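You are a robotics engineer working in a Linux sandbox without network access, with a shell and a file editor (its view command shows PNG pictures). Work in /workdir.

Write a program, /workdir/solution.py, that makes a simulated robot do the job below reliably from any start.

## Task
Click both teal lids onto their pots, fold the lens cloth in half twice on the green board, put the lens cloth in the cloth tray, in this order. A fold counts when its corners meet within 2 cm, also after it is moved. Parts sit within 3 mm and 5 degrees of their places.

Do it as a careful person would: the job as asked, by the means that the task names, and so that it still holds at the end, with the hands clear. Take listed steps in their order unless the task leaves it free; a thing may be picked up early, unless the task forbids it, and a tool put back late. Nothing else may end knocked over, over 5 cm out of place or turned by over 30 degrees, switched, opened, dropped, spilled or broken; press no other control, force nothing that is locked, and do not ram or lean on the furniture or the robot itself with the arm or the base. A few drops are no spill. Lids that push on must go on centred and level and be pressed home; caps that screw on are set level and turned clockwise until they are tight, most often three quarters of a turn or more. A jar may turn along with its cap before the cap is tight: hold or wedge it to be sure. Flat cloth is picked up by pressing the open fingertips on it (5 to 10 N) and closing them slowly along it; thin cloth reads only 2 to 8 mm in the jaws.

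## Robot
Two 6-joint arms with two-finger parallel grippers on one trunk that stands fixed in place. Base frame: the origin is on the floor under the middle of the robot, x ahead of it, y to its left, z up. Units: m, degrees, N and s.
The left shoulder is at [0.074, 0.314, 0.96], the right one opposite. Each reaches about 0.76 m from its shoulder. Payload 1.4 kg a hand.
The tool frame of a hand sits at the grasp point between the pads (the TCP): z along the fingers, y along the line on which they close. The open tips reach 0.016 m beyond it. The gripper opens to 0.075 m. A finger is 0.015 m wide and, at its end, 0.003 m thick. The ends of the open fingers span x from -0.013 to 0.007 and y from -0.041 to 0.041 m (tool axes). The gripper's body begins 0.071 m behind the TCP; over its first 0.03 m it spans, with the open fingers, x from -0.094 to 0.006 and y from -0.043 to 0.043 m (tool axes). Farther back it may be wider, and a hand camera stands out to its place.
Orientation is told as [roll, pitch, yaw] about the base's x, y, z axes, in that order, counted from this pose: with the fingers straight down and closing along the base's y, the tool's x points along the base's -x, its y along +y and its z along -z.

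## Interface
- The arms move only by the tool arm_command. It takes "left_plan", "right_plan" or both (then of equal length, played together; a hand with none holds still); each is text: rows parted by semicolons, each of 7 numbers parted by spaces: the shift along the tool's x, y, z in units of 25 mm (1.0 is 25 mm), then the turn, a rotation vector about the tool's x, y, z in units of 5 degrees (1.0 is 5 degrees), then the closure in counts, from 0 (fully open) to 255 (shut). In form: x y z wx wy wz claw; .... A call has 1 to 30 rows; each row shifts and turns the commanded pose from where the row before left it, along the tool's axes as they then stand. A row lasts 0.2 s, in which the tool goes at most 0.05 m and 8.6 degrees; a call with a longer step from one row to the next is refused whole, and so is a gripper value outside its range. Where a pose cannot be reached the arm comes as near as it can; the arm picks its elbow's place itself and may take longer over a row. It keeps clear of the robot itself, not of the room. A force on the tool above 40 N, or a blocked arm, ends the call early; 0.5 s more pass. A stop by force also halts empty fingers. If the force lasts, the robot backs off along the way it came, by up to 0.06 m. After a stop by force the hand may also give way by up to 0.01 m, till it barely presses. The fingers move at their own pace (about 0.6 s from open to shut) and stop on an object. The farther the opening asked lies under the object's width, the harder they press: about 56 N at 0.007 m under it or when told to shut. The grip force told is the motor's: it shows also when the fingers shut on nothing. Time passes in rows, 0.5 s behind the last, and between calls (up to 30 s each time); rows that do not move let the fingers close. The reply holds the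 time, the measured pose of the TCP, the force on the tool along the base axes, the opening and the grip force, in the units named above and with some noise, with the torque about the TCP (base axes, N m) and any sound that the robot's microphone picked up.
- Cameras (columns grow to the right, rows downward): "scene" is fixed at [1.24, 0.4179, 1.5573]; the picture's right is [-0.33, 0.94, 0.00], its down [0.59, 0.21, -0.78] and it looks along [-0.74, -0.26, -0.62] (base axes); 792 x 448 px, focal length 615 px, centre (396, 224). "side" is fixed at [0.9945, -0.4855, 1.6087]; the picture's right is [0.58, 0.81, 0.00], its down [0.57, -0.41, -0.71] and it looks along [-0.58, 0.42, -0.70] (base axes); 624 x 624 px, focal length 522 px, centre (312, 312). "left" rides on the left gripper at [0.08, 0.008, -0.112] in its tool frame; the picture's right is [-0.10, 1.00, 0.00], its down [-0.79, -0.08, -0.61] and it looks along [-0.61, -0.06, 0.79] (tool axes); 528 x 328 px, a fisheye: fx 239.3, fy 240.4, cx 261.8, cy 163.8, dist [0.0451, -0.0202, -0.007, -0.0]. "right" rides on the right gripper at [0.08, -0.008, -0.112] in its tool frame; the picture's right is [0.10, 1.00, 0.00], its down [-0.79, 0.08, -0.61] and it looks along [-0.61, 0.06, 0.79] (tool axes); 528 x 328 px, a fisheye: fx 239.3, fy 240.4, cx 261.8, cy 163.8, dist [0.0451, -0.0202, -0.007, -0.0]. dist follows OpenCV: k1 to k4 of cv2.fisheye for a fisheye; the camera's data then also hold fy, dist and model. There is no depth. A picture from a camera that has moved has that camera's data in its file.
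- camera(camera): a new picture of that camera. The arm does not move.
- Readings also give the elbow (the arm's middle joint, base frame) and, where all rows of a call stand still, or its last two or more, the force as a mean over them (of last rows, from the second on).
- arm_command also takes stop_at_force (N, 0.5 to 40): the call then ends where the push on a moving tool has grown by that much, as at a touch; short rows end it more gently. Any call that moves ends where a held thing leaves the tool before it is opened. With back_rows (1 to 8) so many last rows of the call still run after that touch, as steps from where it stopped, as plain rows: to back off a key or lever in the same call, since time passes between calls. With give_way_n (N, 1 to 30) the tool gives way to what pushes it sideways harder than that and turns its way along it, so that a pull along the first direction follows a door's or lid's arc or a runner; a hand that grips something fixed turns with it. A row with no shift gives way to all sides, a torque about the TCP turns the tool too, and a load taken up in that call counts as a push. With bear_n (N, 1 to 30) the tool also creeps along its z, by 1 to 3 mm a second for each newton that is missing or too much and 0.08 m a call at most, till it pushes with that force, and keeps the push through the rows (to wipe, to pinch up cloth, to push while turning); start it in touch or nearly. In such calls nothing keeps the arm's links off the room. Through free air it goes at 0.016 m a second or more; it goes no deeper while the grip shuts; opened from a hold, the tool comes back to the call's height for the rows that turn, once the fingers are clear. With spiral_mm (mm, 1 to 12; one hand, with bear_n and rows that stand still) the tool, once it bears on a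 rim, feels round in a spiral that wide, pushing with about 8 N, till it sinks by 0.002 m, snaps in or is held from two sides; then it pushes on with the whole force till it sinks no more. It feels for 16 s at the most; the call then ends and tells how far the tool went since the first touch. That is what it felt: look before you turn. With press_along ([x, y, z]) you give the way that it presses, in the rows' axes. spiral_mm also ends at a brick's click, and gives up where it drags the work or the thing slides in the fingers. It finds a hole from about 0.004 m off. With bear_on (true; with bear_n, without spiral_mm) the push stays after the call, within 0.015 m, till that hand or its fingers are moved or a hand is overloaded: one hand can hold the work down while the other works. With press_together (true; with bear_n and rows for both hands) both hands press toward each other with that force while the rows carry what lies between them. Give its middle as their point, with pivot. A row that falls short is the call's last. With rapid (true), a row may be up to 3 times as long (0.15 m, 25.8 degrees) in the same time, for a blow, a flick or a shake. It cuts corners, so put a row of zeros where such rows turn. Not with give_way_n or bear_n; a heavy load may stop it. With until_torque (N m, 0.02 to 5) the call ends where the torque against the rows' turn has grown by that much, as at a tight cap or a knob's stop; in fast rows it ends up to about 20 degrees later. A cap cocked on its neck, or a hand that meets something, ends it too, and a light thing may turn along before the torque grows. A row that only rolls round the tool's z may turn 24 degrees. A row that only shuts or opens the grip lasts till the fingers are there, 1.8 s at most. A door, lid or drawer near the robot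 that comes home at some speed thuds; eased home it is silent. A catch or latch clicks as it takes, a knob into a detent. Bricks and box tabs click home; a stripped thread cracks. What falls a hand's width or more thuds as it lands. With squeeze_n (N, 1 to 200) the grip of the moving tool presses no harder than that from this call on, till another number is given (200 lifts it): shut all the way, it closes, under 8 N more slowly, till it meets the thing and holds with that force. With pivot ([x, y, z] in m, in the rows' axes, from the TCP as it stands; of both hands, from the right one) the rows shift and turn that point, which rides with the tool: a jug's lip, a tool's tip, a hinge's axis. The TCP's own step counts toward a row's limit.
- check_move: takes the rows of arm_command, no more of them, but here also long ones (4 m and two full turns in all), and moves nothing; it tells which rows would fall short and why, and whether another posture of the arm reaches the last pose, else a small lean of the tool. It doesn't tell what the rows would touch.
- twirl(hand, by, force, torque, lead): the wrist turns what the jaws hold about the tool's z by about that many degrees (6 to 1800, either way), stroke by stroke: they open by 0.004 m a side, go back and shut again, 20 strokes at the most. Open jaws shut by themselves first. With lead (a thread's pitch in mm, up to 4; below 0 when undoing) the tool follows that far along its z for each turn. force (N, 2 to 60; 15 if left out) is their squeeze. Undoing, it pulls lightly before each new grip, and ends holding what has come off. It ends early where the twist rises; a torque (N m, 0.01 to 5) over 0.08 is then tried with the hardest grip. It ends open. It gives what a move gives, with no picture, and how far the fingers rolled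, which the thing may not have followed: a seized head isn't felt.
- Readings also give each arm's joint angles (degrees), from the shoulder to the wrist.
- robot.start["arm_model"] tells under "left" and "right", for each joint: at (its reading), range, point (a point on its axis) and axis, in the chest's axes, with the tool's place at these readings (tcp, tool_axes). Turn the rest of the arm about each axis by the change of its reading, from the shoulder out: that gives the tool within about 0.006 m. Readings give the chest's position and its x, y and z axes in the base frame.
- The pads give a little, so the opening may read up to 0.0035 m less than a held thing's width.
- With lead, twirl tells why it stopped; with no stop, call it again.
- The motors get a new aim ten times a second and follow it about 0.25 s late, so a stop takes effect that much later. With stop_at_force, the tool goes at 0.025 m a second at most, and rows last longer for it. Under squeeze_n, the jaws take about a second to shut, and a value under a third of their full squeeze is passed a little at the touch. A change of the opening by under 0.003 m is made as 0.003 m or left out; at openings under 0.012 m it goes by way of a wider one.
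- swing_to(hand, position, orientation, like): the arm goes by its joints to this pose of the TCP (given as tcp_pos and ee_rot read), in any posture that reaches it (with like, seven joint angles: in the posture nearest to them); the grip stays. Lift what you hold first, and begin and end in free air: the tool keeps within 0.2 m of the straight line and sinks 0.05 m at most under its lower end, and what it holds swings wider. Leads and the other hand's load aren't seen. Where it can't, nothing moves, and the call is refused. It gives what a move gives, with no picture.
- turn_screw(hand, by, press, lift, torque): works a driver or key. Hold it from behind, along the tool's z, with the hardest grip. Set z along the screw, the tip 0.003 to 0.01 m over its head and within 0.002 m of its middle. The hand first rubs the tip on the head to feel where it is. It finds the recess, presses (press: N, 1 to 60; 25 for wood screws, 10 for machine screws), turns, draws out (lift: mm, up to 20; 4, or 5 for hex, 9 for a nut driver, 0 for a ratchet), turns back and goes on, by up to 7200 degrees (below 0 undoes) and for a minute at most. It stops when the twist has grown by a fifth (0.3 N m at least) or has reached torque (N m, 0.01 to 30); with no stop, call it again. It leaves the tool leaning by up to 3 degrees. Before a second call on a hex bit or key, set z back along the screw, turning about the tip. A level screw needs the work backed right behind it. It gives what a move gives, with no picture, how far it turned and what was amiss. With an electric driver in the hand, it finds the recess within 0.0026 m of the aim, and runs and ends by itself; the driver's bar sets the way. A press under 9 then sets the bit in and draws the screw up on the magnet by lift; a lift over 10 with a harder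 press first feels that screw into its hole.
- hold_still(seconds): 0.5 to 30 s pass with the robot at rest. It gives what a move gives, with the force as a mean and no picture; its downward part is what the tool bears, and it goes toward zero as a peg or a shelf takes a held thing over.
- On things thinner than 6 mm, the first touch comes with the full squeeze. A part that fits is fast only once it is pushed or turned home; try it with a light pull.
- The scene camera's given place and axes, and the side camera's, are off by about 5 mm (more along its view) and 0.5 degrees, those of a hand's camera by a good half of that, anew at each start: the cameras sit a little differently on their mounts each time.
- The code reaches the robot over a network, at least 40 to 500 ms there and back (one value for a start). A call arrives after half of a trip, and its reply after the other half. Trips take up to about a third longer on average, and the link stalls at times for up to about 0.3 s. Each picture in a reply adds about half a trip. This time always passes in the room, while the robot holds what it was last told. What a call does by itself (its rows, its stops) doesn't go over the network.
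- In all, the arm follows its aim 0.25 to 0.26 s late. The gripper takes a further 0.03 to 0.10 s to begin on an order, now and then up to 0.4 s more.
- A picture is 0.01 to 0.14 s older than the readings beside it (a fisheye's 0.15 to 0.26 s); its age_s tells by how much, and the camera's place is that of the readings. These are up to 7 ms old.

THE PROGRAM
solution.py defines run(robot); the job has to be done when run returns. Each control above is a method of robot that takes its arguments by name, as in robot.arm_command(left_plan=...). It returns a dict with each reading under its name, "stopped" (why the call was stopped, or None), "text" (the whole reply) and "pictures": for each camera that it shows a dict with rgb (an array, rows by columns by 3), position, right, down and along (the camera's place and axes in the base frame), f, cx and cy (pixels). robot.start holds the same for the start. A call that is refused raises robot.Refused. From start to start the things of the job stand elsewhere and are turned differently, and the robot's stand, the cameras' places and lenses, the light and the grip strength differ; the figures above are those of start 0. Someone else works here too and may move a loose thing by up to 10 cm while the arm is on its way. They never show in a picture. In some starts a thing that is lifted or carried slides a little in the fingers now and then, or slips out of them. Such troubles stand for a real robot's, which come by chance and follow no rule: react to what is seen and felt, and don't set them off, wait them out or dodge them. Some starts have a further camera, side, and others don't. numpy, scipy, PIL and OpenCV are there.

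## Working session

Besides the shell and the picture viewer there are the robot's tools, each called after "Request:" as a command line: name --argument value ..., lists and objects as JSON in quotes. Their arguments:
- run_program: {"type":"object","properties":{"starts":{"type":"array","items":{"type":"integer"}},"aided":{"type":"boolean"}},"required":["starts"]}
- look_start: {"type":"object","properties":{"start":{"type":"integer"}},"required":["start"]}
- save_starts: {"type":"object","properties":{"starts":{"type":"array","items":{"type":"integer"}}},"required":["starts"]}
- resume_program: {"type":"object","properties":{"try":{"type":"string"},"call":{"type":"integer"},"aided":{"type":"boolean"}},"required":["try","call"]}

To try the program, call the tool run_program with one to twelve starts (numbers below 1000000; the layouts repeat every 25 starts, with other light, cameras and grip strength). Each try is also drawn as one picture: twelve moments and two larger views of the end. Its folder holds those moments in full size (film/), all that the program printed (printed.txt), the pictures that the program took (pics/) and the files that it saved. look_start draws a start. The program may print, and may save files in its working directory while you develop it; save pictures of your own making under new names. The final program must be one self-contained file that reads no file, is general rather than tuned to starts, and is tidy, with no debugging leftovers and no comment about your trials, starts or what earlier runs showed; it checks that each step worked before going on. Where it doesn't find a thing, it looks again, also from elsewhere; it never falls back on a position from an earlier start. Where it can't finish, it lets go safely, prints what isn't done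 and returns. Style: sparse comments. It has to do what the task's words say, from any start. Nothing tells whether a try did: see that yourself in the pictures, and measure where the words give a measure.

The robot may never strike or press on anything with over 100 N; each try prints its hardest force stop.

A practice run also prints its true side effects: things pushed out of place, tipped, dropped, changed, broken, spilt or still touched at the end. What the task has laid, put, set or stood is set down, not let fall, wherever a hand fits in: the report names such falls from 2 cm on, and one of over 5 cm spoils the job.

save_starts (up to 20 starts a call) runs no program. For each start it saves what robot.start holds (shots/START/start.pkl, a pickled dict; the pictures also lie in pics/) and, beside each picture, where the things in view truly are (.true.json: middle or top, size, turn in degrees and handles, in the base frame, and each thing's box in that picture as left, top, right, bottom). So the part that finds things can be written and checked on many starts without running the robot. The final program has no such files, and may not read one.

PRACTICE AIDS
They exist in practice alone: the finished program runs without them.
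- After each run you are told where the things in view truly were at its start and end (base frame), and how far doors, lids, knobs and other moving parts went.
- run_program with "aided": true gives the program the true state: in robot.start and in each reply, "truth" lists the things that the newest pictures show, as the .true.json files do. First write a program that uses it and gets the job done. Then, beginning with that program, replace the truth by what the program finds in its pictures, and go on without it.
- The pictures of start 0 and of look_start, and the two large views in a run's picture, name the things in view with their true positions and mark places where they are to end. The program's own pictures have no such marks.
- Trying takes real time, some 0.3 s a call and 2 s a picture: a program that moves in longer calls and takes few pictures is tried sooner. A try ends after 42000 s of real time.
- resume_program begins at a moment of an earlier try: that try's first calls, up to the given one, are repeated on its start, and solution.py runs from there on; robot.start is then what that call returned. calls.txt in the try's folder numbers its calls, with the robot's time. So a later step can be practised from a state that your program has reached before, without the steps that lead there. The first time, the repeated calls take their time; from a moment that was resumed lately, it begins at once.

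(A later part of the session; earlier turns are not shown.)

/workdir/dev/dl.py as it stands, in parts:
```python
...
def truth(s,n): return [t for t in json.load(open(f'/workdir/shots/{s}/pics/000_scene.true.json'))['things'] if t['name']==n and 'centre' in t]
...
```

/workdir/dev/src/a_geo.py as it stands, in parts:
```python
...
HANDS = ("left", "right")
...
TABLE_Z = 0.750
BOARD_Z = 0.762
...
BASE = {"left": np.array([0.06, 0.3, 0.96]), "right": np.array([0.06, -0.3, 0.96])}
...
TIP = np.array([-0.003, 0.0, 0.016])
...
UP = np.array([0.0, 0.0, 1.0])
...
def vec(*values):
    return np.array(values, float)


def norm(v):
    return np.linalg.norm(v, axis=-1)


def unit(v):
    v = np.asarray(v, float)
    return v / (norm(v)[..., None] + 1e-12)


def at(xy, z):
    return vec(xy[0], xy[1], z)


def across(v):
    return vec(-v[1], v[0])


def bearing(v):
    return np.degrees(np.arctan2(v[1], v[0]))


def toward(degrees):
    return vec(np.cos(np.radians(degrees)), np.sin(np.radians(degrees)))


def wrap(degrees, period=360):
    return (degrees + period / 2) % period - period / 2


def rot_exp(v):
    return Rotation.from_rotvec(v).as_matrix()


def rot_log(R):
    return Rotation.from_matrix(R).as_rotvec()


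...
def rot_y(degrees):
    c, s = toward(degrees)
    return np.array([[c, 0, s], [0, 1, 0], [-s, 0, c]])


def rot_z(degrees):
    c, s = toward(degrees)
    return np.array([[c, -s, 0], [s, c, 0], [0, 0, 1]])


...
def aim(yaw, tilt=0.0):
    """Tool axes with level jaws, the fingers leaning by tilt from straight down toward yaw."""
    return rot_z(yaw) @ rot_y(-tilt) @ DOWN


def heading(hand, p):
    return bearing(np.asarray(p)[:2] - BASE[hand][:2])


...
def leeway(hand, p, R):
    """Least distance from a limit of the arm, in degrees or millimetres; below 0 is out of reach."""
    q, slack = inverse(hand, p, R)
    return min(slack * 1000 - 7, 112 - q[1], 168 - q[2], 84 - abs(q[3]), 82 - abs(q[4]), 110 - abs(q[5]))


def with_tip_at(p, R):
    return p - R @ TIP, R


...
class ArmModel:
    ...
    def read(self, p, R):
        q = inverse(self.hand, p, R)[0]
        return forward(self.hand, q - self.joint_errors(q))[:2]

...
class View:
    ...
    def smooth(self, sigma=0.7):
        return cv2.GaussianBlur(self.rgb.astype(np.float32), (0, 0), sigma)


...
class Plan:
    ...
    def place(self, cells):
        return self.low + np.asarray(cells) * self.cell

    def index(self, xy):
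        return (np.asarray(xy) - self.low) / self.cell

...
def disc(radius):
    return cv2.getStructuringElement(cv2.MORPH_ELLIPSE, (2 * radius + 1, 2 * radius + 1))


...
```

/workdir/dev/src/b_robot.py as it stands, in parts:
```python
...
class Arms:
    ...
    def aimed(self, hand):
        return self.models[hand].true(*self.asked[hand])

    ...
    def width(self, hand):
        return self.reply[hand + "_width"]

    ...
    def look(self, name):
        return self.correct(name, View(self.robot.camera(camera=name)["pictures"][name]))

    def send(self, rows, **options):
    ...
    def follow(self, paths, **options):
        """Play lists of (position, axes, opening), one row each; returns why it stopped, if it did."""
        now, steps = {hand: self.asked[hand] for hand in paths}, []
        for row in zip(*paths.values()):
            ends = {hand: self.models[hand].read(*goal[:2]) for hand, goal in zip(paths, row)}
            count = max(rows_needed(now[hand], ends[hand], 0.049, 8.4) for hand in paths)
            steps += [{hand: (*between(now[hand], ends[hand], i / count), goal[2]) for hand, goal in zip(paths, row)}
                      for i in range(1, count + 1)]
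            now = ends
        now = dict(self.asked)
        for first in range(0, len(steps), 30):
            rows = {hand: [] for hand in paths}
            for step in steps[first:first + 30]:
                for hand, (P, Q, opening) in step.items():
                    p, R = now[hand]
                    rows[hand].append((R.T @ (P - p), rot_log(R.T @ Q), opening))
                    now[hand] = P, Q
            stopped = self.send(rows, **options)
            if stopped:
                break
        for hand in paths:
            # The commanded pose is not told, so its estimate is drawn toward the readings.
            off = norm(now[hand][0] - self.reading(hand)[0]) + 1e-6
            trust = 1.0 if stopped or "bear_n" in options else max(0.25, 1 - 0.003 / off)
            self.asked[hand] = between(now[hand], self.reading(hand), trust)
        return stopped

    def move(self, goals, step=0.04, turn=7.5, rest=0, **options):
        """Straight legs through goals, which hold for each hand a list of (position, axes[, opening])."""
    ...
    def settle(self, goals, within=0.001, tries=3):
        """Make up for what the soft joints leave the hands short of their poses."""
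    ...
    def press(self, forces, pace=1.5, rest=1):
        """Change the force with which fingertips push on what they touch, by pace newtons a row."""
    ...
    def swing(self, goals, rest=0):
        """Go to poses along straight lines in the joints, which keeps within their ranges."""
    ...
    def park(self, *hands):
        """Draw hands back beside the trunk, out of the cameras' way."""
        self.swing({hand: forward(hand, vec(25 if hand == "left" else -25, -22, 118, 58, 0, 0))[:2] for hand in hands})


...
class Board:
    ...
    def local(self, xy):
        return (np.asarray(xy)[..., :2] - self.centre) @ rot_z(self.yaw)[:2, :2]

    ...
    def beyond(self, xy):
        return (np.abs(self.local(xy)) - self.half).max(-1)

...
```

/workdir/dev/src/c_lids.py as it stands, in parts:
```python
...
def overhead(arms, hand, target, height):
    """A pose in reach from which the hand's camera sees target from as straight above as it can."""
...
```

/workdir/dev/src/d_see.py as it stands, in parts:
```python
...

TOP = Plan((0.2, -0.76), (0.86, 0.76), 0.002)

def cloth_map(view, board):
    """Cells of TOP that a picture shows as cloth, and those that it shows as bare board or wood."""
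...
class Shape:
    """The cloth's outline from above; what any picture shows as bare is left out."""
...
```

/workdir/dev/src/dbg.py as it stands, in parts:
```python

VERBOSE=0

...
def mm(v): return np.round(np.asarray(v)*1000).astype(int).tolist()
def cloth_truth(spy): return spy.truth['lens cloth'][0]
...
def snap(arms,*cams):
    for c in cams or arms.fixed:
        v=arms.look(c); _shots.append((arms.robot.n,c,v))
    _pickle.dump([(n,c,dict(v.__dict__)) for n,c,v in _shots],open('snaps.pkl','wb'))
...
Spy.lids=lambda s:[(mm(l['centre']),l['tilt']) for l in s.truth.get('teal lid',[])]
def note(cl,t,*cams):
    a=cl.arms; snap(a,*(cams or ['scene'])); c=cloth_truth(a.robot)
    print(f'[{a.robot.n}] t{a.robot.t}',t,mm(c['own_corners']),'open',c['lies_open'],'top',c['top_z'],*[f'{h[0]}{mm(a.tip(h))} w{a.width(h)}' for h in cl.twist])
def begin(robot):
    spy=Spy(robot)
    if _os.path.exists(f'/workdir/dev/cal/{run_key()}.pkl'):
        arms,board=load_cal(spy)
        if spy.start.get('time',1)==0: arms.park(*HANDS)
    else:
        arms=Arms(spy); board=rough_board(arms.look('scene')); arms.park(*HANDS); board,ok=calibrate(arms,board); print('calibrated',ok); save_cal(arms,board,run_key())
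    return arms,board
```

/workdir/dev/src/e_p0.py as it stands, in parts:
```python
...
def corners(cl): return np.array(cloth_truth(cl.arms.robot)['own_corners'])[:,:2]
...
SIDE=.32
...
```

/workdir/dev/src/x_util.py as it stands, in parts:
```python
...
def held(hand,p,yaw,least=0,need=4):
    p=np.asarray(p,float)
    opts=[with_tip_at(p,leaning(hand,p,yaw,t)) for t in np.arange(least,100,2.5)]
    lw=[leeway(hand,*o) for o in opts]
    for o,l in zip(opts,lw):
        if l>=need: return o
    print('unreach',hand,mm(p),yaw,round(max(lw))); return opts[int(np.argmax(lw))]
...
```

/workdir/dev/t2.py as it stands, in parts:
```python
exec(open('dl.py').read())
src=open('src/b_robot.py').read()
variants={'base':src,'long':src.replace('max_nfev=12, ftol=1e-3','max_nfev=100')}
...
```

View /workdir/dev/s1.png

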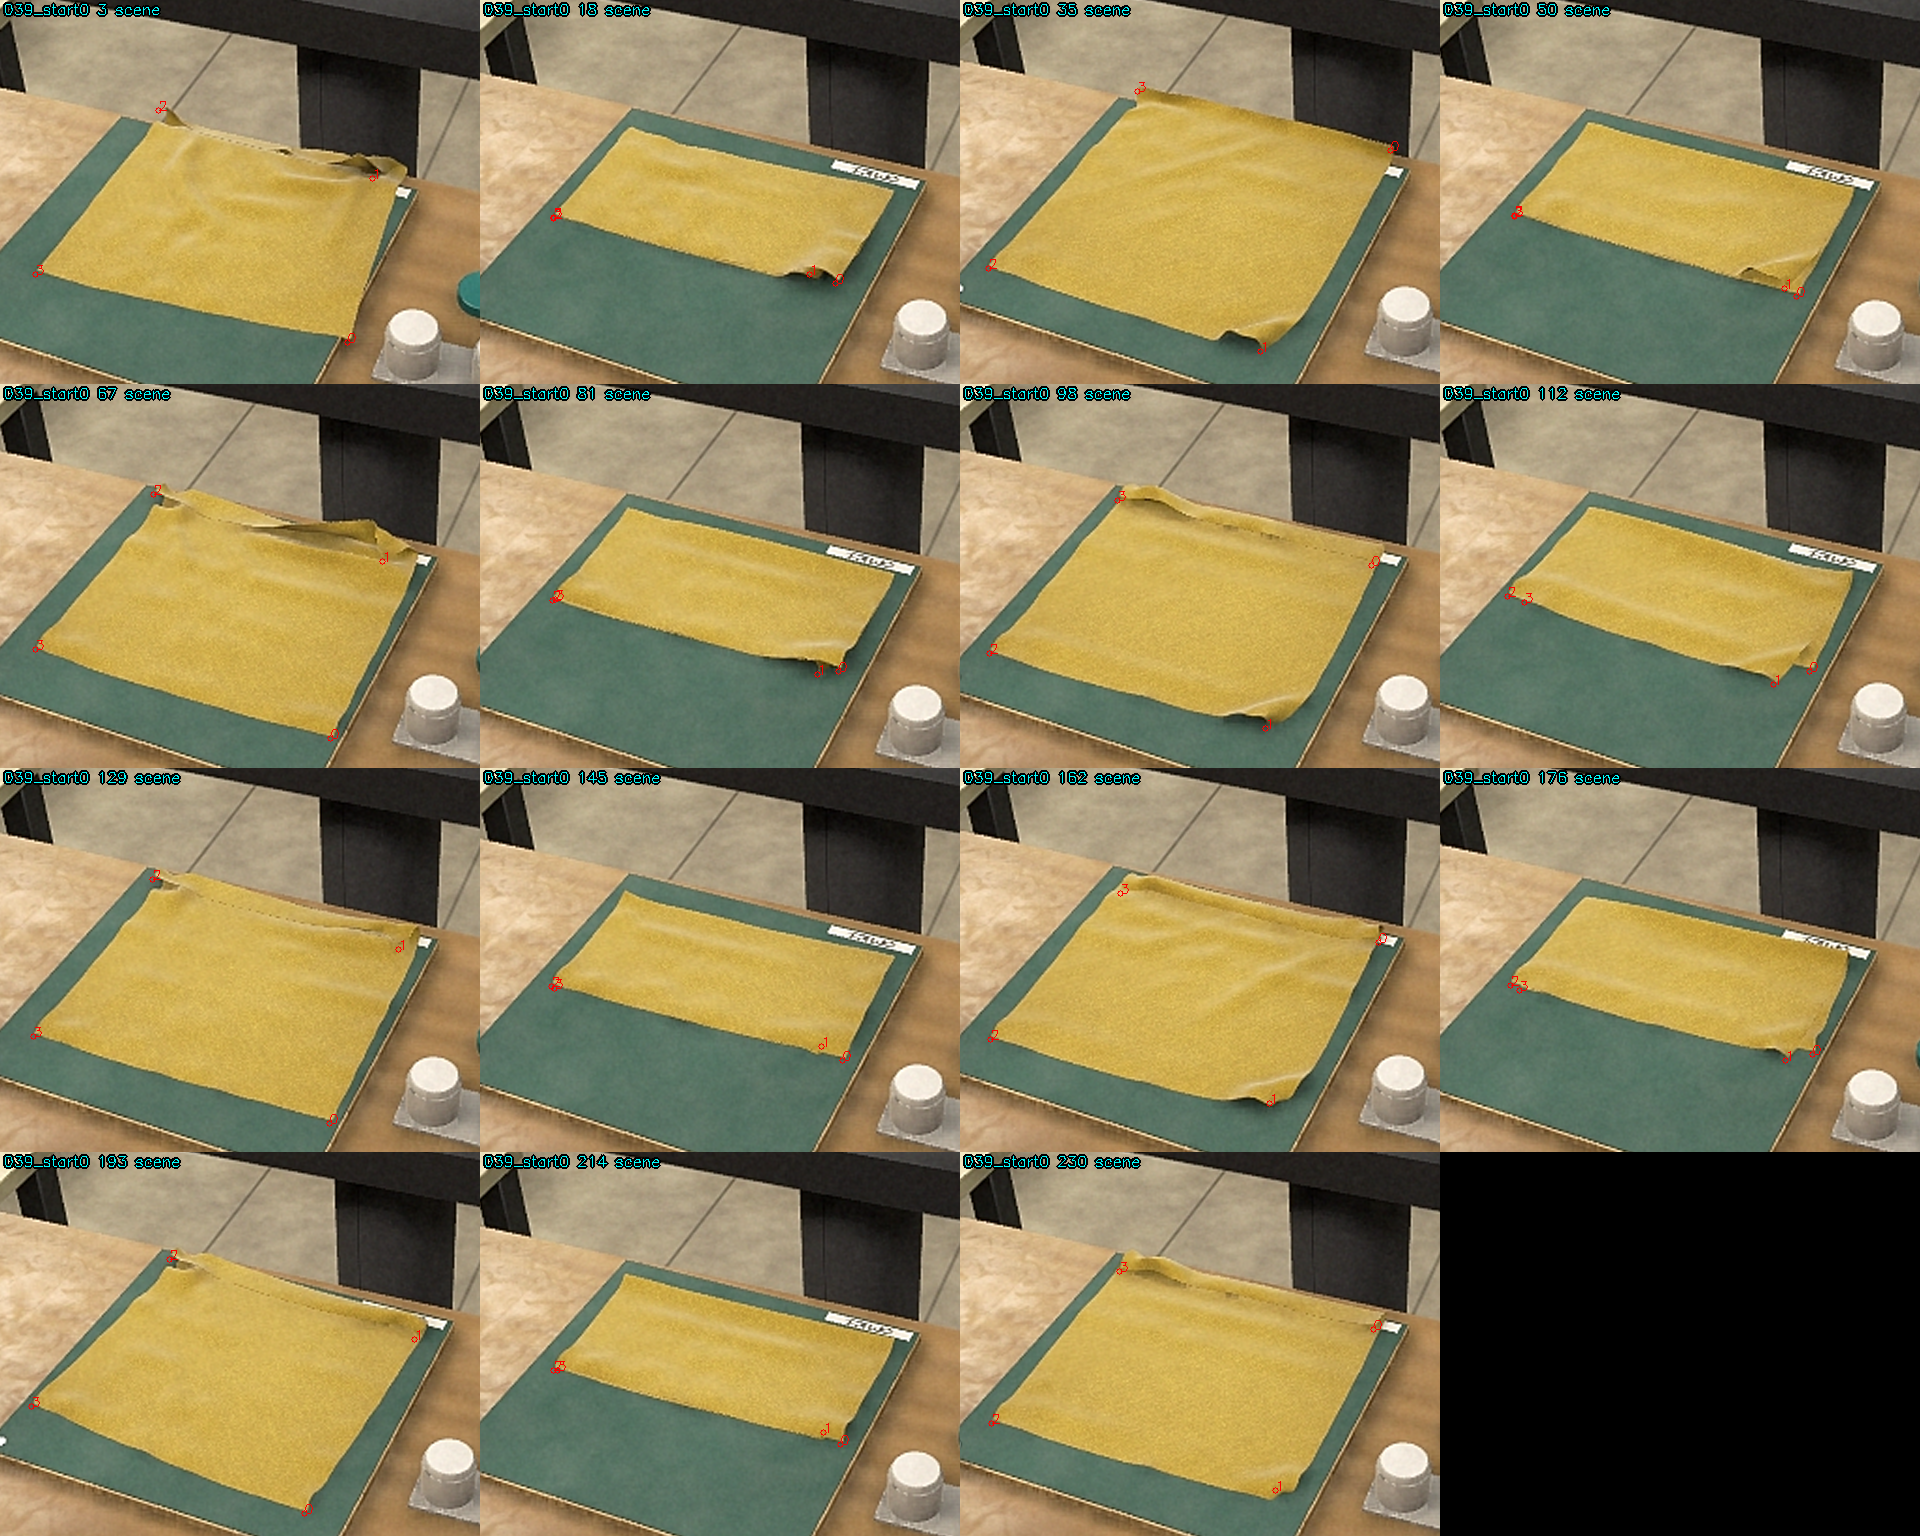

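```bash
cd /workdir/dev; cat t14.py; python3 t14.py
```

```text
exec(open('dl.py').read())
for s in range(25):
    b=[t for t in truth(s,'green board')][0]; c=truth(s,'lens cloth')[0]; t=truth(s,'cloth tray')[0]; h=truth(s,'lens pad holder')[0]
    B=Board(b['centre'][:2],wrap(b['yaw'],90))
    rl=[norm(B.place((x,.13))-BASE['left'][:2]) for x in(-.14,0,.14)]; rr=[norm(B.place((x,-.13))-BASE['right'][:2]) for x in(-.14,0,.14)]
    print(s,mm(b['centre'][:2]),round(B.yaw),'L',mm(rl),'R',mm(rr),'cloth',mm(B.local(c['centre'])),'c3',mm(B.local(c['own_corners'][3])),'holder',mm(B.local(h['centre'])),'tray',mm(B.local(t['centre'])),'side' in start(s)['pictures'])
0 [494, -7] -2 L [345, 473, 606] R [335, 459, 591] cloth [-14, -302] c3 [-126, -222] holder [50, 288] tray [-64, 586] True
1 [519, -55] -2 L [391, 515, 646] R [337, 469, 605] cloth [-62, -384] c3 [-164, -320] holder [42, 264] tray [-52, 506] True
2 [541, 52] 1 L [360, 493, 629] R [408, 532, 662] cloth [-71, -360] c3 [-201, -323] holder [35, 257] tray [-62, 514] True
3 [461, -84] -1 L [364, 477, 601] R [273, 408, 545] cloth [-48, -321] c3 [-148, -263] holder [31, 288] tray [-80, 561] True
4 [468, -102] 6 L [384, 480, 593] R [287, 427, 567] cloth [-82, -301] c3 [-176, -183] holder [74, 309] tray [-25, 558] True
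5 [454, -82] 5 L [359, 458, 575] R [277, 415, 554] cloth [-56, -334] c3 [-104, -199] holder [52, 299] tray [12, 540] True
6 [501, -119] 1 L [417, 525, 646] R [307, 446, 586] cloth [-21, -281] c3 [-84, -209] holder [68, 282] tray [-43, 510] True
7 [566, -145] -3 L [484, 602, 728] R [361, 500, 639] cloth [-57, -266] c3 [-152, -212] holder [9, 306] tray [-63, 553] True
8 [514, -88] -2 L [407, 526, 654] R [322, 457, 594] cloth [-25, -313] c3 [-91, -198] holder [24, 283] tray [-55, 530] True
9 [524, -128] -1 L [440, 553, 677] R [325, 464, 603] cloth [-46, -260] c3 [-136, -193] holder [18, 281] tray [-55, 559] True
10 [500, 39] -3 L [331, 466, 603] R [365, 481, 608] cloth [0, -315] c3 [-88, -251] holder [18, 283] tray [-53, 503] True
11 [504, -162] -3 L [450, 560, 681] R [298, 437, 577] cloth [-17, -330] c3 [-97, -234] holder [53, 313] tray [-51, 518] True
12 [511, -67] -7 L [395, 524, 657] R [320, 447, 581] cloth [6, -304] c3 [-123, -263] holder [4, 301] tray [-123, 500] True
13 [518, -159] -4 L [458, 571, 695] R [310, 449, 589] cloth [-17, -284] c3 [-133, -224] holder [28, 305] tray [-62, 555] True
14 [469, -78] 4 L [367, 471, 590] R [290, 428, 567] cloth [-76, -277] c3 [-188, -215] holder [57, 318] tray [14, 546] True
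15 [561, -125] 0 L [466, 581, 706] R [364, 503, 643] cloth [-77, -292] c3 [-202, -222] holder [64, 300] tray [-41, 539] True
16 [469, -115] 1 L [392, 497, 615] R [276, 415, 554] cloth [-52, -294] c3 [-163, -205] holder [42, 287] tray [-47, 531] True
17 [567, -198] -6 L [520, 638, 763] R [354, 494, 634] cloth [18, -279] c3 [-66, -216] holder [14, 343] tray [-86, 550] True
18 [501, -21] -3 L [359, 487, 620] R [333, 459, 591] cloth [8, -285] c3 [-70, -210] holder [16, 277] tray [-38, 533] True
19 [461, -132] -4 L [398, 509, 632] R [257, 394, 532] cloth [-29, -323] c3 [-147, -269] holder [14, 308] tray [-85, 529] True
20 [520, -65] -5 L [400, 527, 659] R [331, 461, 595] cloth [-36, -289] c3 [-112, -229] holder [8, 305] tray [-102, 531] True
21 [546, -179] -3 L [491, 604, 726] R [339, 479, 619] cloth [-20, -330] c3 [-107, -252] holder [31, 285] tray [-27, 515] True
22 [494, -142] 1 L [429, 533, 650] R [297, 437, 577] cloth [-29, -328] c3 [-106, -265] holder [80, 319] tray [-16, 550] True
23 [446, -136] 0 L [393, 493, 609] R [248, 387, 527] cloth [-31, -308] c3 [-92, -202] holder [47, 303] tray [-46, 520] True
24 [526, -183] 0 L [481, 585, 701] R [326, 466, 606] cloth [-61, -331] c3 [-138, -234] holder [44, 277] tray [-65, 531] True
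```

```bash
cd /workdir/dev; cat > t16.py <<'E'
import os; os.environ['MODS']='a_geo b_robot d_see f_cloth'
exec(open('dl.py').read())
def lean(hand,p,R):
    axis=at(across(toward(heading(hand,p))),0)
    ts=np.r_[0:60:2.5,0:-40:-2.5]
    poses=[with_tip_at(p,rot_exp(-axis*np.radians(t))@R) for t in ts]
    k=int(np.argmax([min(leeway(hand,*q),4) for q in poses])); return ts[k] if leeway(hand,*poses[k])>=3 else 99
for s in range(25):
    b=[t for t in truth(s,'green board')][0]; B=Board(b['centre'][:2],wrap(b['yaw'],90)); out=[]
    for turn in (0,-20,-35):
        o=toward(B.yaw+turn); w=across(o); c=B.place((-.05 if turn==0 else -.02,0))
        L=c-o*.072-w*.027; R=c+o*.068-w*.027; RL=aim(B.yaw+turn-45 if turn==0 else -45,38); RR=aim(B.yaw+turn+88,38)
        r=[]
        for h,p,Q in(('left',L,RL),('right',R,RR)):
            r.append([int(lean(h,at(p+w*dy,BOARD_Z+z),Q)) for dy,z in((0,0),(-.06,.19),(.15,.01))])
        out.append(r)
    print(s,*out)
E
python3 t16.py
```

```text
0 [[0, 0, 0], [0, 0, 2]] [[0, 0, 0], [0, 0, 5]] [[0, 0, 0], [0, 0, 2]]
1 [[0, 0, 0], [0, 0, 2]] [[0, 0, 0], [0, 0, 5]] [[0, 0, 0], [0, 0, 2]]
2 [[0, 0, 0], [2, 10, 22]] [[0, 0, 0], [0, 0, 27]] [[0, 0, 0], [0, 0, 22]]
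3 [[0, 0, 0], [0, 0, 0]] [[0, 0, 0], [0, 0, 0]] [[0, 0, 0], [0, 0, 0]]
4 [[0, 0, 0], [0, 2, 0]] [[0, 0, 0], [0, 0, 0]] [[0, 0, 0], [0, 0, 0]]
5 [[0, 0, 0], [0, 0, 0]] [[0, 0, 0], [0, 0, 0]] [[0, 0, 0], [0, 0, 0]]
6 [[0, 2, 0], [0, 5, 0]] [[0, 0, 0], [0, 0, 0]] [[0, 0, 0], [0, 0, 0]]
7 [[0, 10, 0], [0, 10, 5]] [[0, 7, 0], [0, 0, 7]] [[0, 2, 0], [0, 0, 5]]
8 [[0, 0, 0], [0, 2, 0]] [[0, 0, 0], [0, 0, 0]] [[0, 0, 0], [0, 0, 0]]
9 [[0, 5, 0], [0, 5, 0]] [[0, 0, 0], [0, 0, 0]] [[0, 0, 0], [0, 0, 0]]
10 [[0, 0, 0], [0, 0, 10]] [[0, 0, 0], [0, 0, 12]] [[0, 0, 0], [0, 0, 10]]
11 [[0, 7, 0], [0, 5, 0]] [[0, 2, 0], [0, 0, 0]] [[0, 0, 0], [0, 0, 0]]
12 [[0, 0, 0], [0, 0, 0]] [[0, 0, 0], [0, 0, 2]] [[0, 0, 0], [0, 0, 0]]
13 [[0, 7, 0], [0, 5, 0]] [[0, 2, 0], [0, 0, 0]] [[0, 0, 0], [0, 0, 0]]
14 [[0, 0, 0], [0, 0, 0]] [[0, 0, 0], [0, 0, 0]] [[0, 0, 0], [0, 0, 0]]
15 [[0, 10, 0], [0, 12, 5]] [[0, 5, 0], [0, 0, 10]] [[0, 0, 0], [0, 0, 7]]
16 [[0, 0, 0], [0, 0, 0]] [[0, 0, 0], [0, 0, 0]] [[0, 0, 0], [0, 0, 0]]
17 [[0, 20, 0], [0, 10, 2]] [[0, 15, 0], [0, 0, 5]] [[0, 10, 0], [0, 0, 2]]
18 [[0, 0, 0], [0, 0, 2]] [[0, 0, 0], [0, 0, 5]] [[0, 0, 0], [0, 0, 2]]
19 [[0, 0, 0], [0, 0, 0]] [[0, 0, 0], [0, 0, 0]] [[0, 0, 0], [0, 0, 0]]
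20 [[0, 0, 0], [0, 0, 0]] [[0, 0, 0], [0, 0, 5]] [[0, 0, 0], [0, 0, 0]]
21 [[0, 15, 0], [0, 10, 0]] [[0, 10, 0], [0, 0, 2]] [[0, 5, 0], [0, 0, 0]]
22 [[0, 5, 0], [0, 5, 0]] [[0, 0, 0], [0, 0, 0]] [[0, 0, 0], [0, 0, 0]]
23 [[0, 0, 0], [0, 0, 0]] [[0, 0, 0], [0, 0, 0]] [[0, 0, 0], [0, 0, 0]]
24 [[0, 15, 0], [0, 10, 0]] [[0, 10, 0], [0, 0, 0]] [[0, 5, 0], [0, 0, 0]]
```

```bash
cd /workdir; cat dev/build.sh; cat runs/*/log.jsonl 2>/dev/null | python3 -c "
import sys,json,re,collections
c=collections.Counter()
for l in sys.stdin:
    try: d=json.loads(l)
    except: continue
    if d.get('stopped'): c[re.sub(r'[-0-9.]+','#',d['stopped'])[:200]]+=1
for k,v in c.most_common(): print(v,k)
"; grep -n "def " dev/src/x_util.py | head
```

```text
#!/bin/bash
cd /workdir/dev/src; cat "$@" > /workdir/solution.py; python3 -m py_compile /workdir/solution.py && echo built
5 stopped in row # (right hand): the held thing left the tool; the commanded pose is now the measured one
5 stopped in row # (left hand): the arm was blocked (arm near the other arm); the commanded pose is now the measured one
2 stopped in row # (left hand): the held thing left the tool; the commanded pose is now the measured one
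1 stopped in row # (left hand): the arm was blocked; the commanded pose is now the measured one
1 stopped in row # (left hand): the arm was blocked (forearm on the other arm); the commanded pose is now the measured one
1 stopped in row # (right hand): the force on the tool passed its limit at # N (the readings are from after the stop); the commanded pose is now the measured one
1:def leaning(hand,p,yaw,tilt):
3:def held(hand,p,yaw,least=0,need=4):
10:def level_aim(hand,p,yaw,least=0):
15:def yaw_of(R): return bearing(R[:,1])-90
16:def touching(p,R):
18:def pinch(arms,targets,width=.035,force=7,rows=6,least=0,lift=.02,swing=True):
30:def carry(arms,h,pts,yaws,step=.03,**k):
32:def both(arms,mids,half,yaws,direction=90,step=.03,**k):
35:def let_go(arms,hands,width=.035,park=True):
39:def corners(arms):
```

```bash
cd /workdir/dev/src; cp f_cloth.py f_old.py; cat > f_cloth.py <<'E'


# ---------------------------------------------------------------- handling the cloth

def leaning(hand, p, yaw, tilt=0.0):
    """Pose with the fingertips at p and about that yaw and tilt, leaning outward no more than reach asks."""
    out = heading(hand, p)
    R = aim(np.clip(wrap(yaw - out), -100, 100), tilt)
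    poses = [with_tip_at(p, rot_z(out) @ rot_y(-lean) @ R) for lean in np.r_[0:100:2.5, 0:-40:-2.5]]
    return max(poses, key=lambda pose: min(leeway(hand, *pose), 4))


def touching(p, R):
    """Pose in which the lowest edge of the fingers' ends lies at p."""
    return p - R @ (TIP + vec(min(0.01, -R[2, 0] * 0.07), 0, 0)), R


def level_grip(hand, xy, ridges, turn=0.0, least_tilt=0.0):
    """Place, yaw and tilt for level jaws that pinch up a ridge along one of these bearings and can then turn."""
    out = heading(hand, xy)
    yaws = np.add.outer(ridges, np.arange(-180, 180, 7.5))
    costs = (np.abs(wrap(yaws - np.c_[ridges], 180)) + np.maximum(np.abs(wrap(yaws + turn - out)) - 90, 0)
             + np.abs(wrap(yaws - out)) / 20)
    for yaw in yaws.ravel()[np.argsort(costs.ravel())]:
        for tilt in np.arange(least_tilt, 41, 2.5):
            if all(leeway(hand, *touching(at(xy, z), aim(yaw, tilt))) > 1 for z in (TABLE_Z, BOARD_Z + 0.03)):
                return xy, wrap(yaw), tilt
    raise Slip("the cloth is out of reach")


class Slip(Trouble):
    """The cloth is not held or does not lie as meant; another try may do better."""


class Cloth:
    """Pinches, carries and lays the cloth. A hand's pull is the bearing along which the cloth leaves it."""

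    def __init__(self, arms, board):
        self.arms, self.board = arms, board
        self.held = {}  # For each hand that holds: its yaw less its pull, and the tilt that it keeps.
        self.shape = None

    def see(self):
        self.shape = Shape([cloth_map(self.arms.look(name), self.board) for name in self.arms.fixed])
        return self.shape

    def see_closely(self, hand="left"):
        arms = self.arms
        arms.swing({hand: overhead(arms, hand, at(self.see().middle, BOARD_Z), 0.3)}, rest=2)
        snap(arms, hand)  # DEBUG
        arms.park(hand)
        return self.shape

    def was_moved(self):
        bare = cloth_map(self.arms.look("scene"), self.board)[1] & (self.board.beyond(TOP.xy) < -0.005)
        return (bare & (cv2.erode(self.shape.mask.astype(np.uint8), disc(4)) > 0)).sum() > 80

    def spot(self, x, y, height):
        return at(self.board.place((x, y)), BOARD_Z + height)

    def holds(self, hand):
        return self.arms.width(hand) > 0.0005

    def check(self, stopped=None):
        if stopped or not all(self.holds(hand) for hand in self.held):
            raise Slip(stopped or "the cloth is not in the fingers")

    def pinch(self, grips, pulls, width=0.04, force=7, keep_tilt=False):
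        """grips hold for each hand the place, yaw and tilt of its jaws."""
        arms = self.arms

        def above(rise):
            return {hand: touching(at(xy, self.board.height(xy) + rise), aim(yaw, tilt))
                    for hand, (xy, yaw, tilt) in grips.items()}

        self.check(arms.swing({hand: (*leaning(hand, at(xy, BOARD_Z + 0.09), yaw, tilt), width)
                               for hand, (xy, yaw, tilt) in grips.items()}))
        self.check(arms.move({hand: [pose] for hand, pose in above(0.02).items()}, step=0.03, rest=1))
        if self.was_moved():
            raise Slip("the cloth was moved")
        arms.settle(above(0.016), 0.0015, 2)
        arms.move({hand: [pose] for hand, pose in above(0.003).items()}, step=0.008)
        for _ in range(4):
            arms.press({hand: -force * UP for hand in grips}, pace=2)
            if not arms.grip({hand: 0.0 for hand in grips}, 5, squeeze_n=200):
                break
            print('  closing stopped', [arms.width(h) for h in grips])  # DEBUG
            arms.opening.update({hand: arms.width(hand) for hand in grips})
        for h in grips if VERBOSE else (): print(f'  [{arms.robot.n}] pinch', h, 'yaw', round(grips[h][1]), 'tilt', grips[h][2], 'off', mm(arms.pose(h)[0] - above(0)[h][0]), 'w', arms.width(h))  # DEBUG
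        arms.press({hand: 0 for hand in grips}, pace=4, rest=0)
        self.held.update({hand: (yaw - pulls[hand], tilt * keep_tilt) for hand, (_, yaw, tilt) in grips.items()})
        self.check(arms.move({hand: [pose] for hand, pose in above(0.025).items()}, step=0.012, rest=1))

    def pull(self, hand):
        return bearing(self.arms.aimed(hand)[1][:, 1]) - 90 - self.held[hand][0]

    def pose(self, hand, p, pull):
        twist, tilt = self.held[hand]
        return leaning(hand, p, pull + twist, tilt)

    def carry(self, paths, step=0.03, rest=0):
        """paths hold for each hand a list of the fingertips' places and pulls."""
        self.check(self.arms.move({hand: [self.pose(hand, *point) for point in path] for hand, path in paths.items()},
                                  step=step, rest=rest))

    def taut(self, path, span):
        """Paths that keep both hands span apart; path lists their middle and the bearing from right to left."""
        return {hand: [(p + sense * at(toward(way), 0) * span / 2, way + 90 + 90 * sense) for p, way in path]
                for hand, sense in (("left", 1), ("right", -1))}

    def let_go(self, *hands, back=(0, 0), width=0.03):
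        """Open, draw the fingers back and up out of the cloth, and park."""
        arms = self.arms
        arms.grip({hand: width for hand in hands}, 3)
        arms.move({hand: [self.pose(hand, arms.tip(hand) + at(back, rise), self.pull(hand)) for rise in (0.015, 0.08)]
                   for hand in hands}, step=0.025)
        for hand in hands:
            del self.held[hand]
        arms.park(*hands)

    def line(self):
        """The hands' middle, the bearing from the right to the left one, and their distance."""
        left, right = self.arms.tip("left"), self.arms.tip("right")
        return (left + right) / 2, bearing(left - right), norm(left - right)

    def lay(self, length, end, stretch=0.008):
        """Lift the cloth taut between the hands and trail it toward the robot, so that they end at that depth."""
        (middle, way, span), yaw = self.line(), self.board.yaw + 90
        height = length + 0.03
        far = min(end + 1.3 * height, 0.17)
        self.carry(self.taut([(middle + 0.25 * length * UP, way), (middle + 0.75 * length * UP, way + 0.3 * wrap(yaw - way)),
                              (self.spot((far + end) / 2, 0, height + 0.01), yaw), (self.spot(far, 0, height), yaw)],
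                             span + stretch), rest=3)
        self.carry(self.taut([(self.spot(far + (end - far) * t, 0, height + (0.01 - height) * t), yaw)
                              for t in (0.25, 0.5, 0.75, 1)], span + stretch), rest=1)

    # ------------------------------------------------------------ spreading

    def pinch_corner(self, hand, tip, pull, later):
        """A ridge along one of its edges leaves a corner smooth."""
        grip = level_grip(hand, tip.place + 0.035 * tip.inward, [bearing(way) for way in tip.ways], later - pull)
        self.pinch({hand: grip}, {hand: pull})

    def pinch_edge(self, shape):
        """The right hand takes an edge a little way from a corner, so that the cloth will hang askew."""
        tip = min(shape.tips(), key=lambda tip: norm(tip.place) + max(abs(tip.angle - 90) - 12, 0) / 100)
        side = int(np.argmax(tip.runs))
        sense, length = 1 - 2 * side, np.clip(tip.runs[side] - 0.01, 0.08, 0.1)
        way = unit(shape.along(tip.index, sense * length) - tip.place)
        pull = bearing(way) + sense * 50
        if VERBOSE: print('  corner', mm(tip.place), round(tip.angle), mm(tip.runs), 'side', side, 'pull', round(pull))  # DEBUG
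        grip = level_grip("right", tip.place + length * way + 0.027 * sense * across(way), [pull], 90 - pull)
        self.pinch({"right": grip}, {"right": pull})

    def trail(self):
        """Hang the cloth from the right hand and draw it over the board; returns the corner that trails."""
        arms, depth, way = self.arms, -0.08, self.board.yaw + 90
        for _ in range(3):
            here, pull, start = arms.tip("right"), self.pull("right"), self.spot(depth, 0.13, 0.41)
            self.carry({"right": [(at(here + (start - here) * t, z), pull)
                                  for t, z in ((0, 0.88), (0.15, 1.05), (0.4, 1.17))]})
            self.check(arms.swing({"right": self.pose("right", start, way)}, rest=3))
            self.carry({"right": [(self.spot(depth, y, z), way) for y, z in (
                (0.13, 0.37), (0.08, 0.33), (-0.02, 0.27), (-0.1, 0.19), (-0.18, 0.11), (-0.26, 0.04))]}, rest=1)
            hand = arms.tip("right")[:2]
            tip = max(self.see().tips(), key=lambda tip: (tip.place - hand) @ toward(way))
            note(self, 'trail')  # DEBUG
            x = self.board.local(tip.place)[0]
            if VERBOSE: print('  tail', mm(tip.place), round(tip.angle), mm(tip.runs), 'from hand', mm(norm(tip.place - hand)), 'x', mm(x))  # DEBUG
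            if x > -0.16 and norm(tip.place - BASE["left"][:2]) < 0.62:
                return tip
            depth = np.clip(depth - 0.7 * (x + 0.08), -0.15, 0)
        raise Slip("no corner came within reach")

    def spread(self):
        self.pinch_edge(self.see())
        tip = self.trail()
        self.pinch_corner("left", tip, bearing(self.arms.tip("right")[:2] - tip.place), -90)
        self.lay(0.24, -0.17, 0.012)
        self.let_go("right")
        hand = self.arms.tip("left")[:2]
        tip = max(self.see().tips(), key=lambda tip: self.board.local(tip.place)[0])
        note(self, 'triangle')  # DEBUG
        if VERBOSE: print('  apex', mm(tip.place), round(tip.angle), mm(tip.runs), 'from hand', mm(norm(tip.place - hand)))  # DEBUG
        self.pinch_corner("right", tip, bearing(hand - tip.place), 90)
        self.lay(0.29, -0.18)
        self.let_go(*HANDS)
        note(self, 'flat')  # DEBUG

    # ------------------------------------------------------------ folding

    def far_corners(self, shape):
        """The far left and far right corners."""
        tips = shape.tips()
        return [max(tips, key=lambda tip: self.board.local(tip.place) @ (1, sense)) for sense in (1, -1)]

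    def halve(self):
        """Hang the flat cloth from the middles of its sides and lay it down doubled."""
        shape, middles = self.see(), {}
        for hand, tip, sense in zip(HANDS, self.far_corners(shape), (1, -1)):
            rim = [shape.along(tip.index, sense * length) for length in np.arange(0.1, 0.3, TOP.cell)]
            middles[hand] = min(rim, key=lambda p: abs(norm(p - tip.place) - SIDE / 2 + 0.002))
            print('  far corner', mm(tip.place), round(tip.angle), mm(tip.runs), end=' ')  # DEBUG
        way = unit(middles["left"] - middles["right"])
        print('across', mm(norm(middles["left"] - middles["right"])))  # DEBUG
        line = bearing(way)
        self.pinch({hand: level_grip(hand, middles[hand] - sense * 0.016 * way, [line], self.board.yaw + 90 - line)
                    for hand, sense in (("left", 1), ("right", -1))}, {"left": line + 180, "right": line}, 0.045)
        self.lay(0.14, -0.13)
        self.let_go(*HANDS, back=-0.04 * toward(self.board.yaw), width=0.018)
        note(self, 'half')  # DEBUG

    def quarter(self, box):
        """Hang the doubled cloth from the middles of its long edges and lay it down toward the left."""
        out, way = toward(box.yaw), toward(box.yaw + 90)
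        # The pinched edge stands stiff, so that the crease forms ahead of the fingers.
        self.pinch({"left": (box.place((0.008 - box.half[0], -0.031)), box.yaw - 45, 38),
                    "right": (box.place((box.half[0] - 0.012, -0.027)), box.yaw + 88, 38)},
                   {"left": box.yaw, "right": box.yaw + 180}, 0.052, 12, keep_tilt=True)
        middle, line, span = self.line()
        self.held = {hand: (twist + box.yaw - line - 180, tilt) for hand, (twist, tilt) in self.held.items()}
        end = np.clip(0.02 - self.board.centre[1], -0.02, 0.12) - self.board.local(middle)[1]

        def along(path):
            return self.taut([(at(middle[:2] + y * way, BOARD_Z + z), line) for y, z in path], span + 0.01)

        self.carry(along([(0, 0.1), (-0.02, 0.21), (end - 0.24, 0.2)]), rest=3)
        self.carry(along([(end - 0.24 * (1 - t), 0.2 - 0.188 * t) for t in (0.25, 0.5, 0.75, 1)]), rest=1)
        self.let_go(*HANDS)
        note(self, 'quarter')  # DEBUG
E
cat >> d_see.py <<'E'


class Box(Board):
    """The least rectangle about an outline, with its yaw near the board's."""

    def __init__(self, points, yaw):
        angle = cv2.minAreaRect((points * 1000).astype(np.float32))[2]
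        super().__init__((0, 0), yaw + wrap(angle - yaw, 90))
        low, high = self.local(points).min(0), self.local(points).max(0)
        self.centre, self.half = self.place((low + high) / 2), (high - low) / 2
E
sed -i 's/^TOP = Plan/SIDE = 0.32\nTOP = Plan/' d_see.py
python3 - <<'E'
s=open('dbg.py').read()
i=s.index('def note'); j=s.index('def begin')
s=s[:i]+'''def note(cl,t,*cams):
    a=cl.arms; snap(a,*(cams or ['scene'])); c=cloth_truth(a.robot); P=np.array(c['own_corners']); x=''
    if t=='half':
        k=np.argsort(P[:,1]); x=f'pairs {mm(P[k[2]]-P[k[3]])} {mm(P[k[0]]-P[k[1]])}'
    if t in('quarter','tray'): x=f'GAP {mm(norm(P[:,None]-P[None]).max())} rel {mm(P[:,:2]-P[:,:2].mean(0))}'
    print(f'[{a.robot.n}] t{round(a.robot.t)}',t,x or mm(cl.board.local(P)),'open',c['lies_open'],'top',mm(c['top_z']-BOARD_Z),*[f'{h[0]}:w{a.width(h)}' for h in cl.held])
'''+s[j:]
open('dbg.py','w').write(s)
E
cat > e_p.py <<'E'
def run(robot):
    arms,board=begin(robot); cl=Cloth(arms,board)
    try:
        cl.spread(); cl.halve(); S=cl.see_closely(); b=Box(S.rim,board.yaw); print('  box',mm(2*b.half),round(b.yaw-board.yaw)); cl.quarter(b); S=cl.see_closely(); b=Box(S.rim,board.yaw); print('  box',mm(2*b.half))
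    except Slip as e:
        print('SLIP',arms.robot.n,e); note(cl,'slip')
E
python3 - <<'E'
s=open('b_robot.py').read()
s=s.replace('''        now = dict(self.asked)
        for first in range(0, len(steps), 30):
            rows = {hand: [] for hand in paths}
            for step in steps[first:first + 30]:
                for hand, (P, Q, opening) in step.items():
                    p, R = now[hand]
                    rows[hand].append((R.T @ (P - p), rot_log(R.T @ Q), opening))
                    now[hand] = P, Q
            stopped = self.send(rows, **options)
            if stopped:
                break
''','''        now = dict(self.asked)
        for first in range(0, len(steps), 30):
            rows = {hand: [] for hand in paths}
            for step in steps[first:first + 30]:
                for hand, (P, Q, opening) in step.items():
                    p, R = now[hand]
                    rows[hand].append((R.T @ (P - p), rot_log(R.T @ Q), opening))
                    now[hand] = P, Q
            stopped = self.send(rows, **options)
            if stopped:
                print('  STOP', self.robot.n, stopped[:90], [self.width(h) for h in paths])  # DEBUG
                break
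''')
open('b_robot.py','w').write(s)
E
cd ..; sed -i 's/^VERBOSE=0/VERBOSE=1/' src/dbg.py; ./b e_p.py
```

```text
built
```

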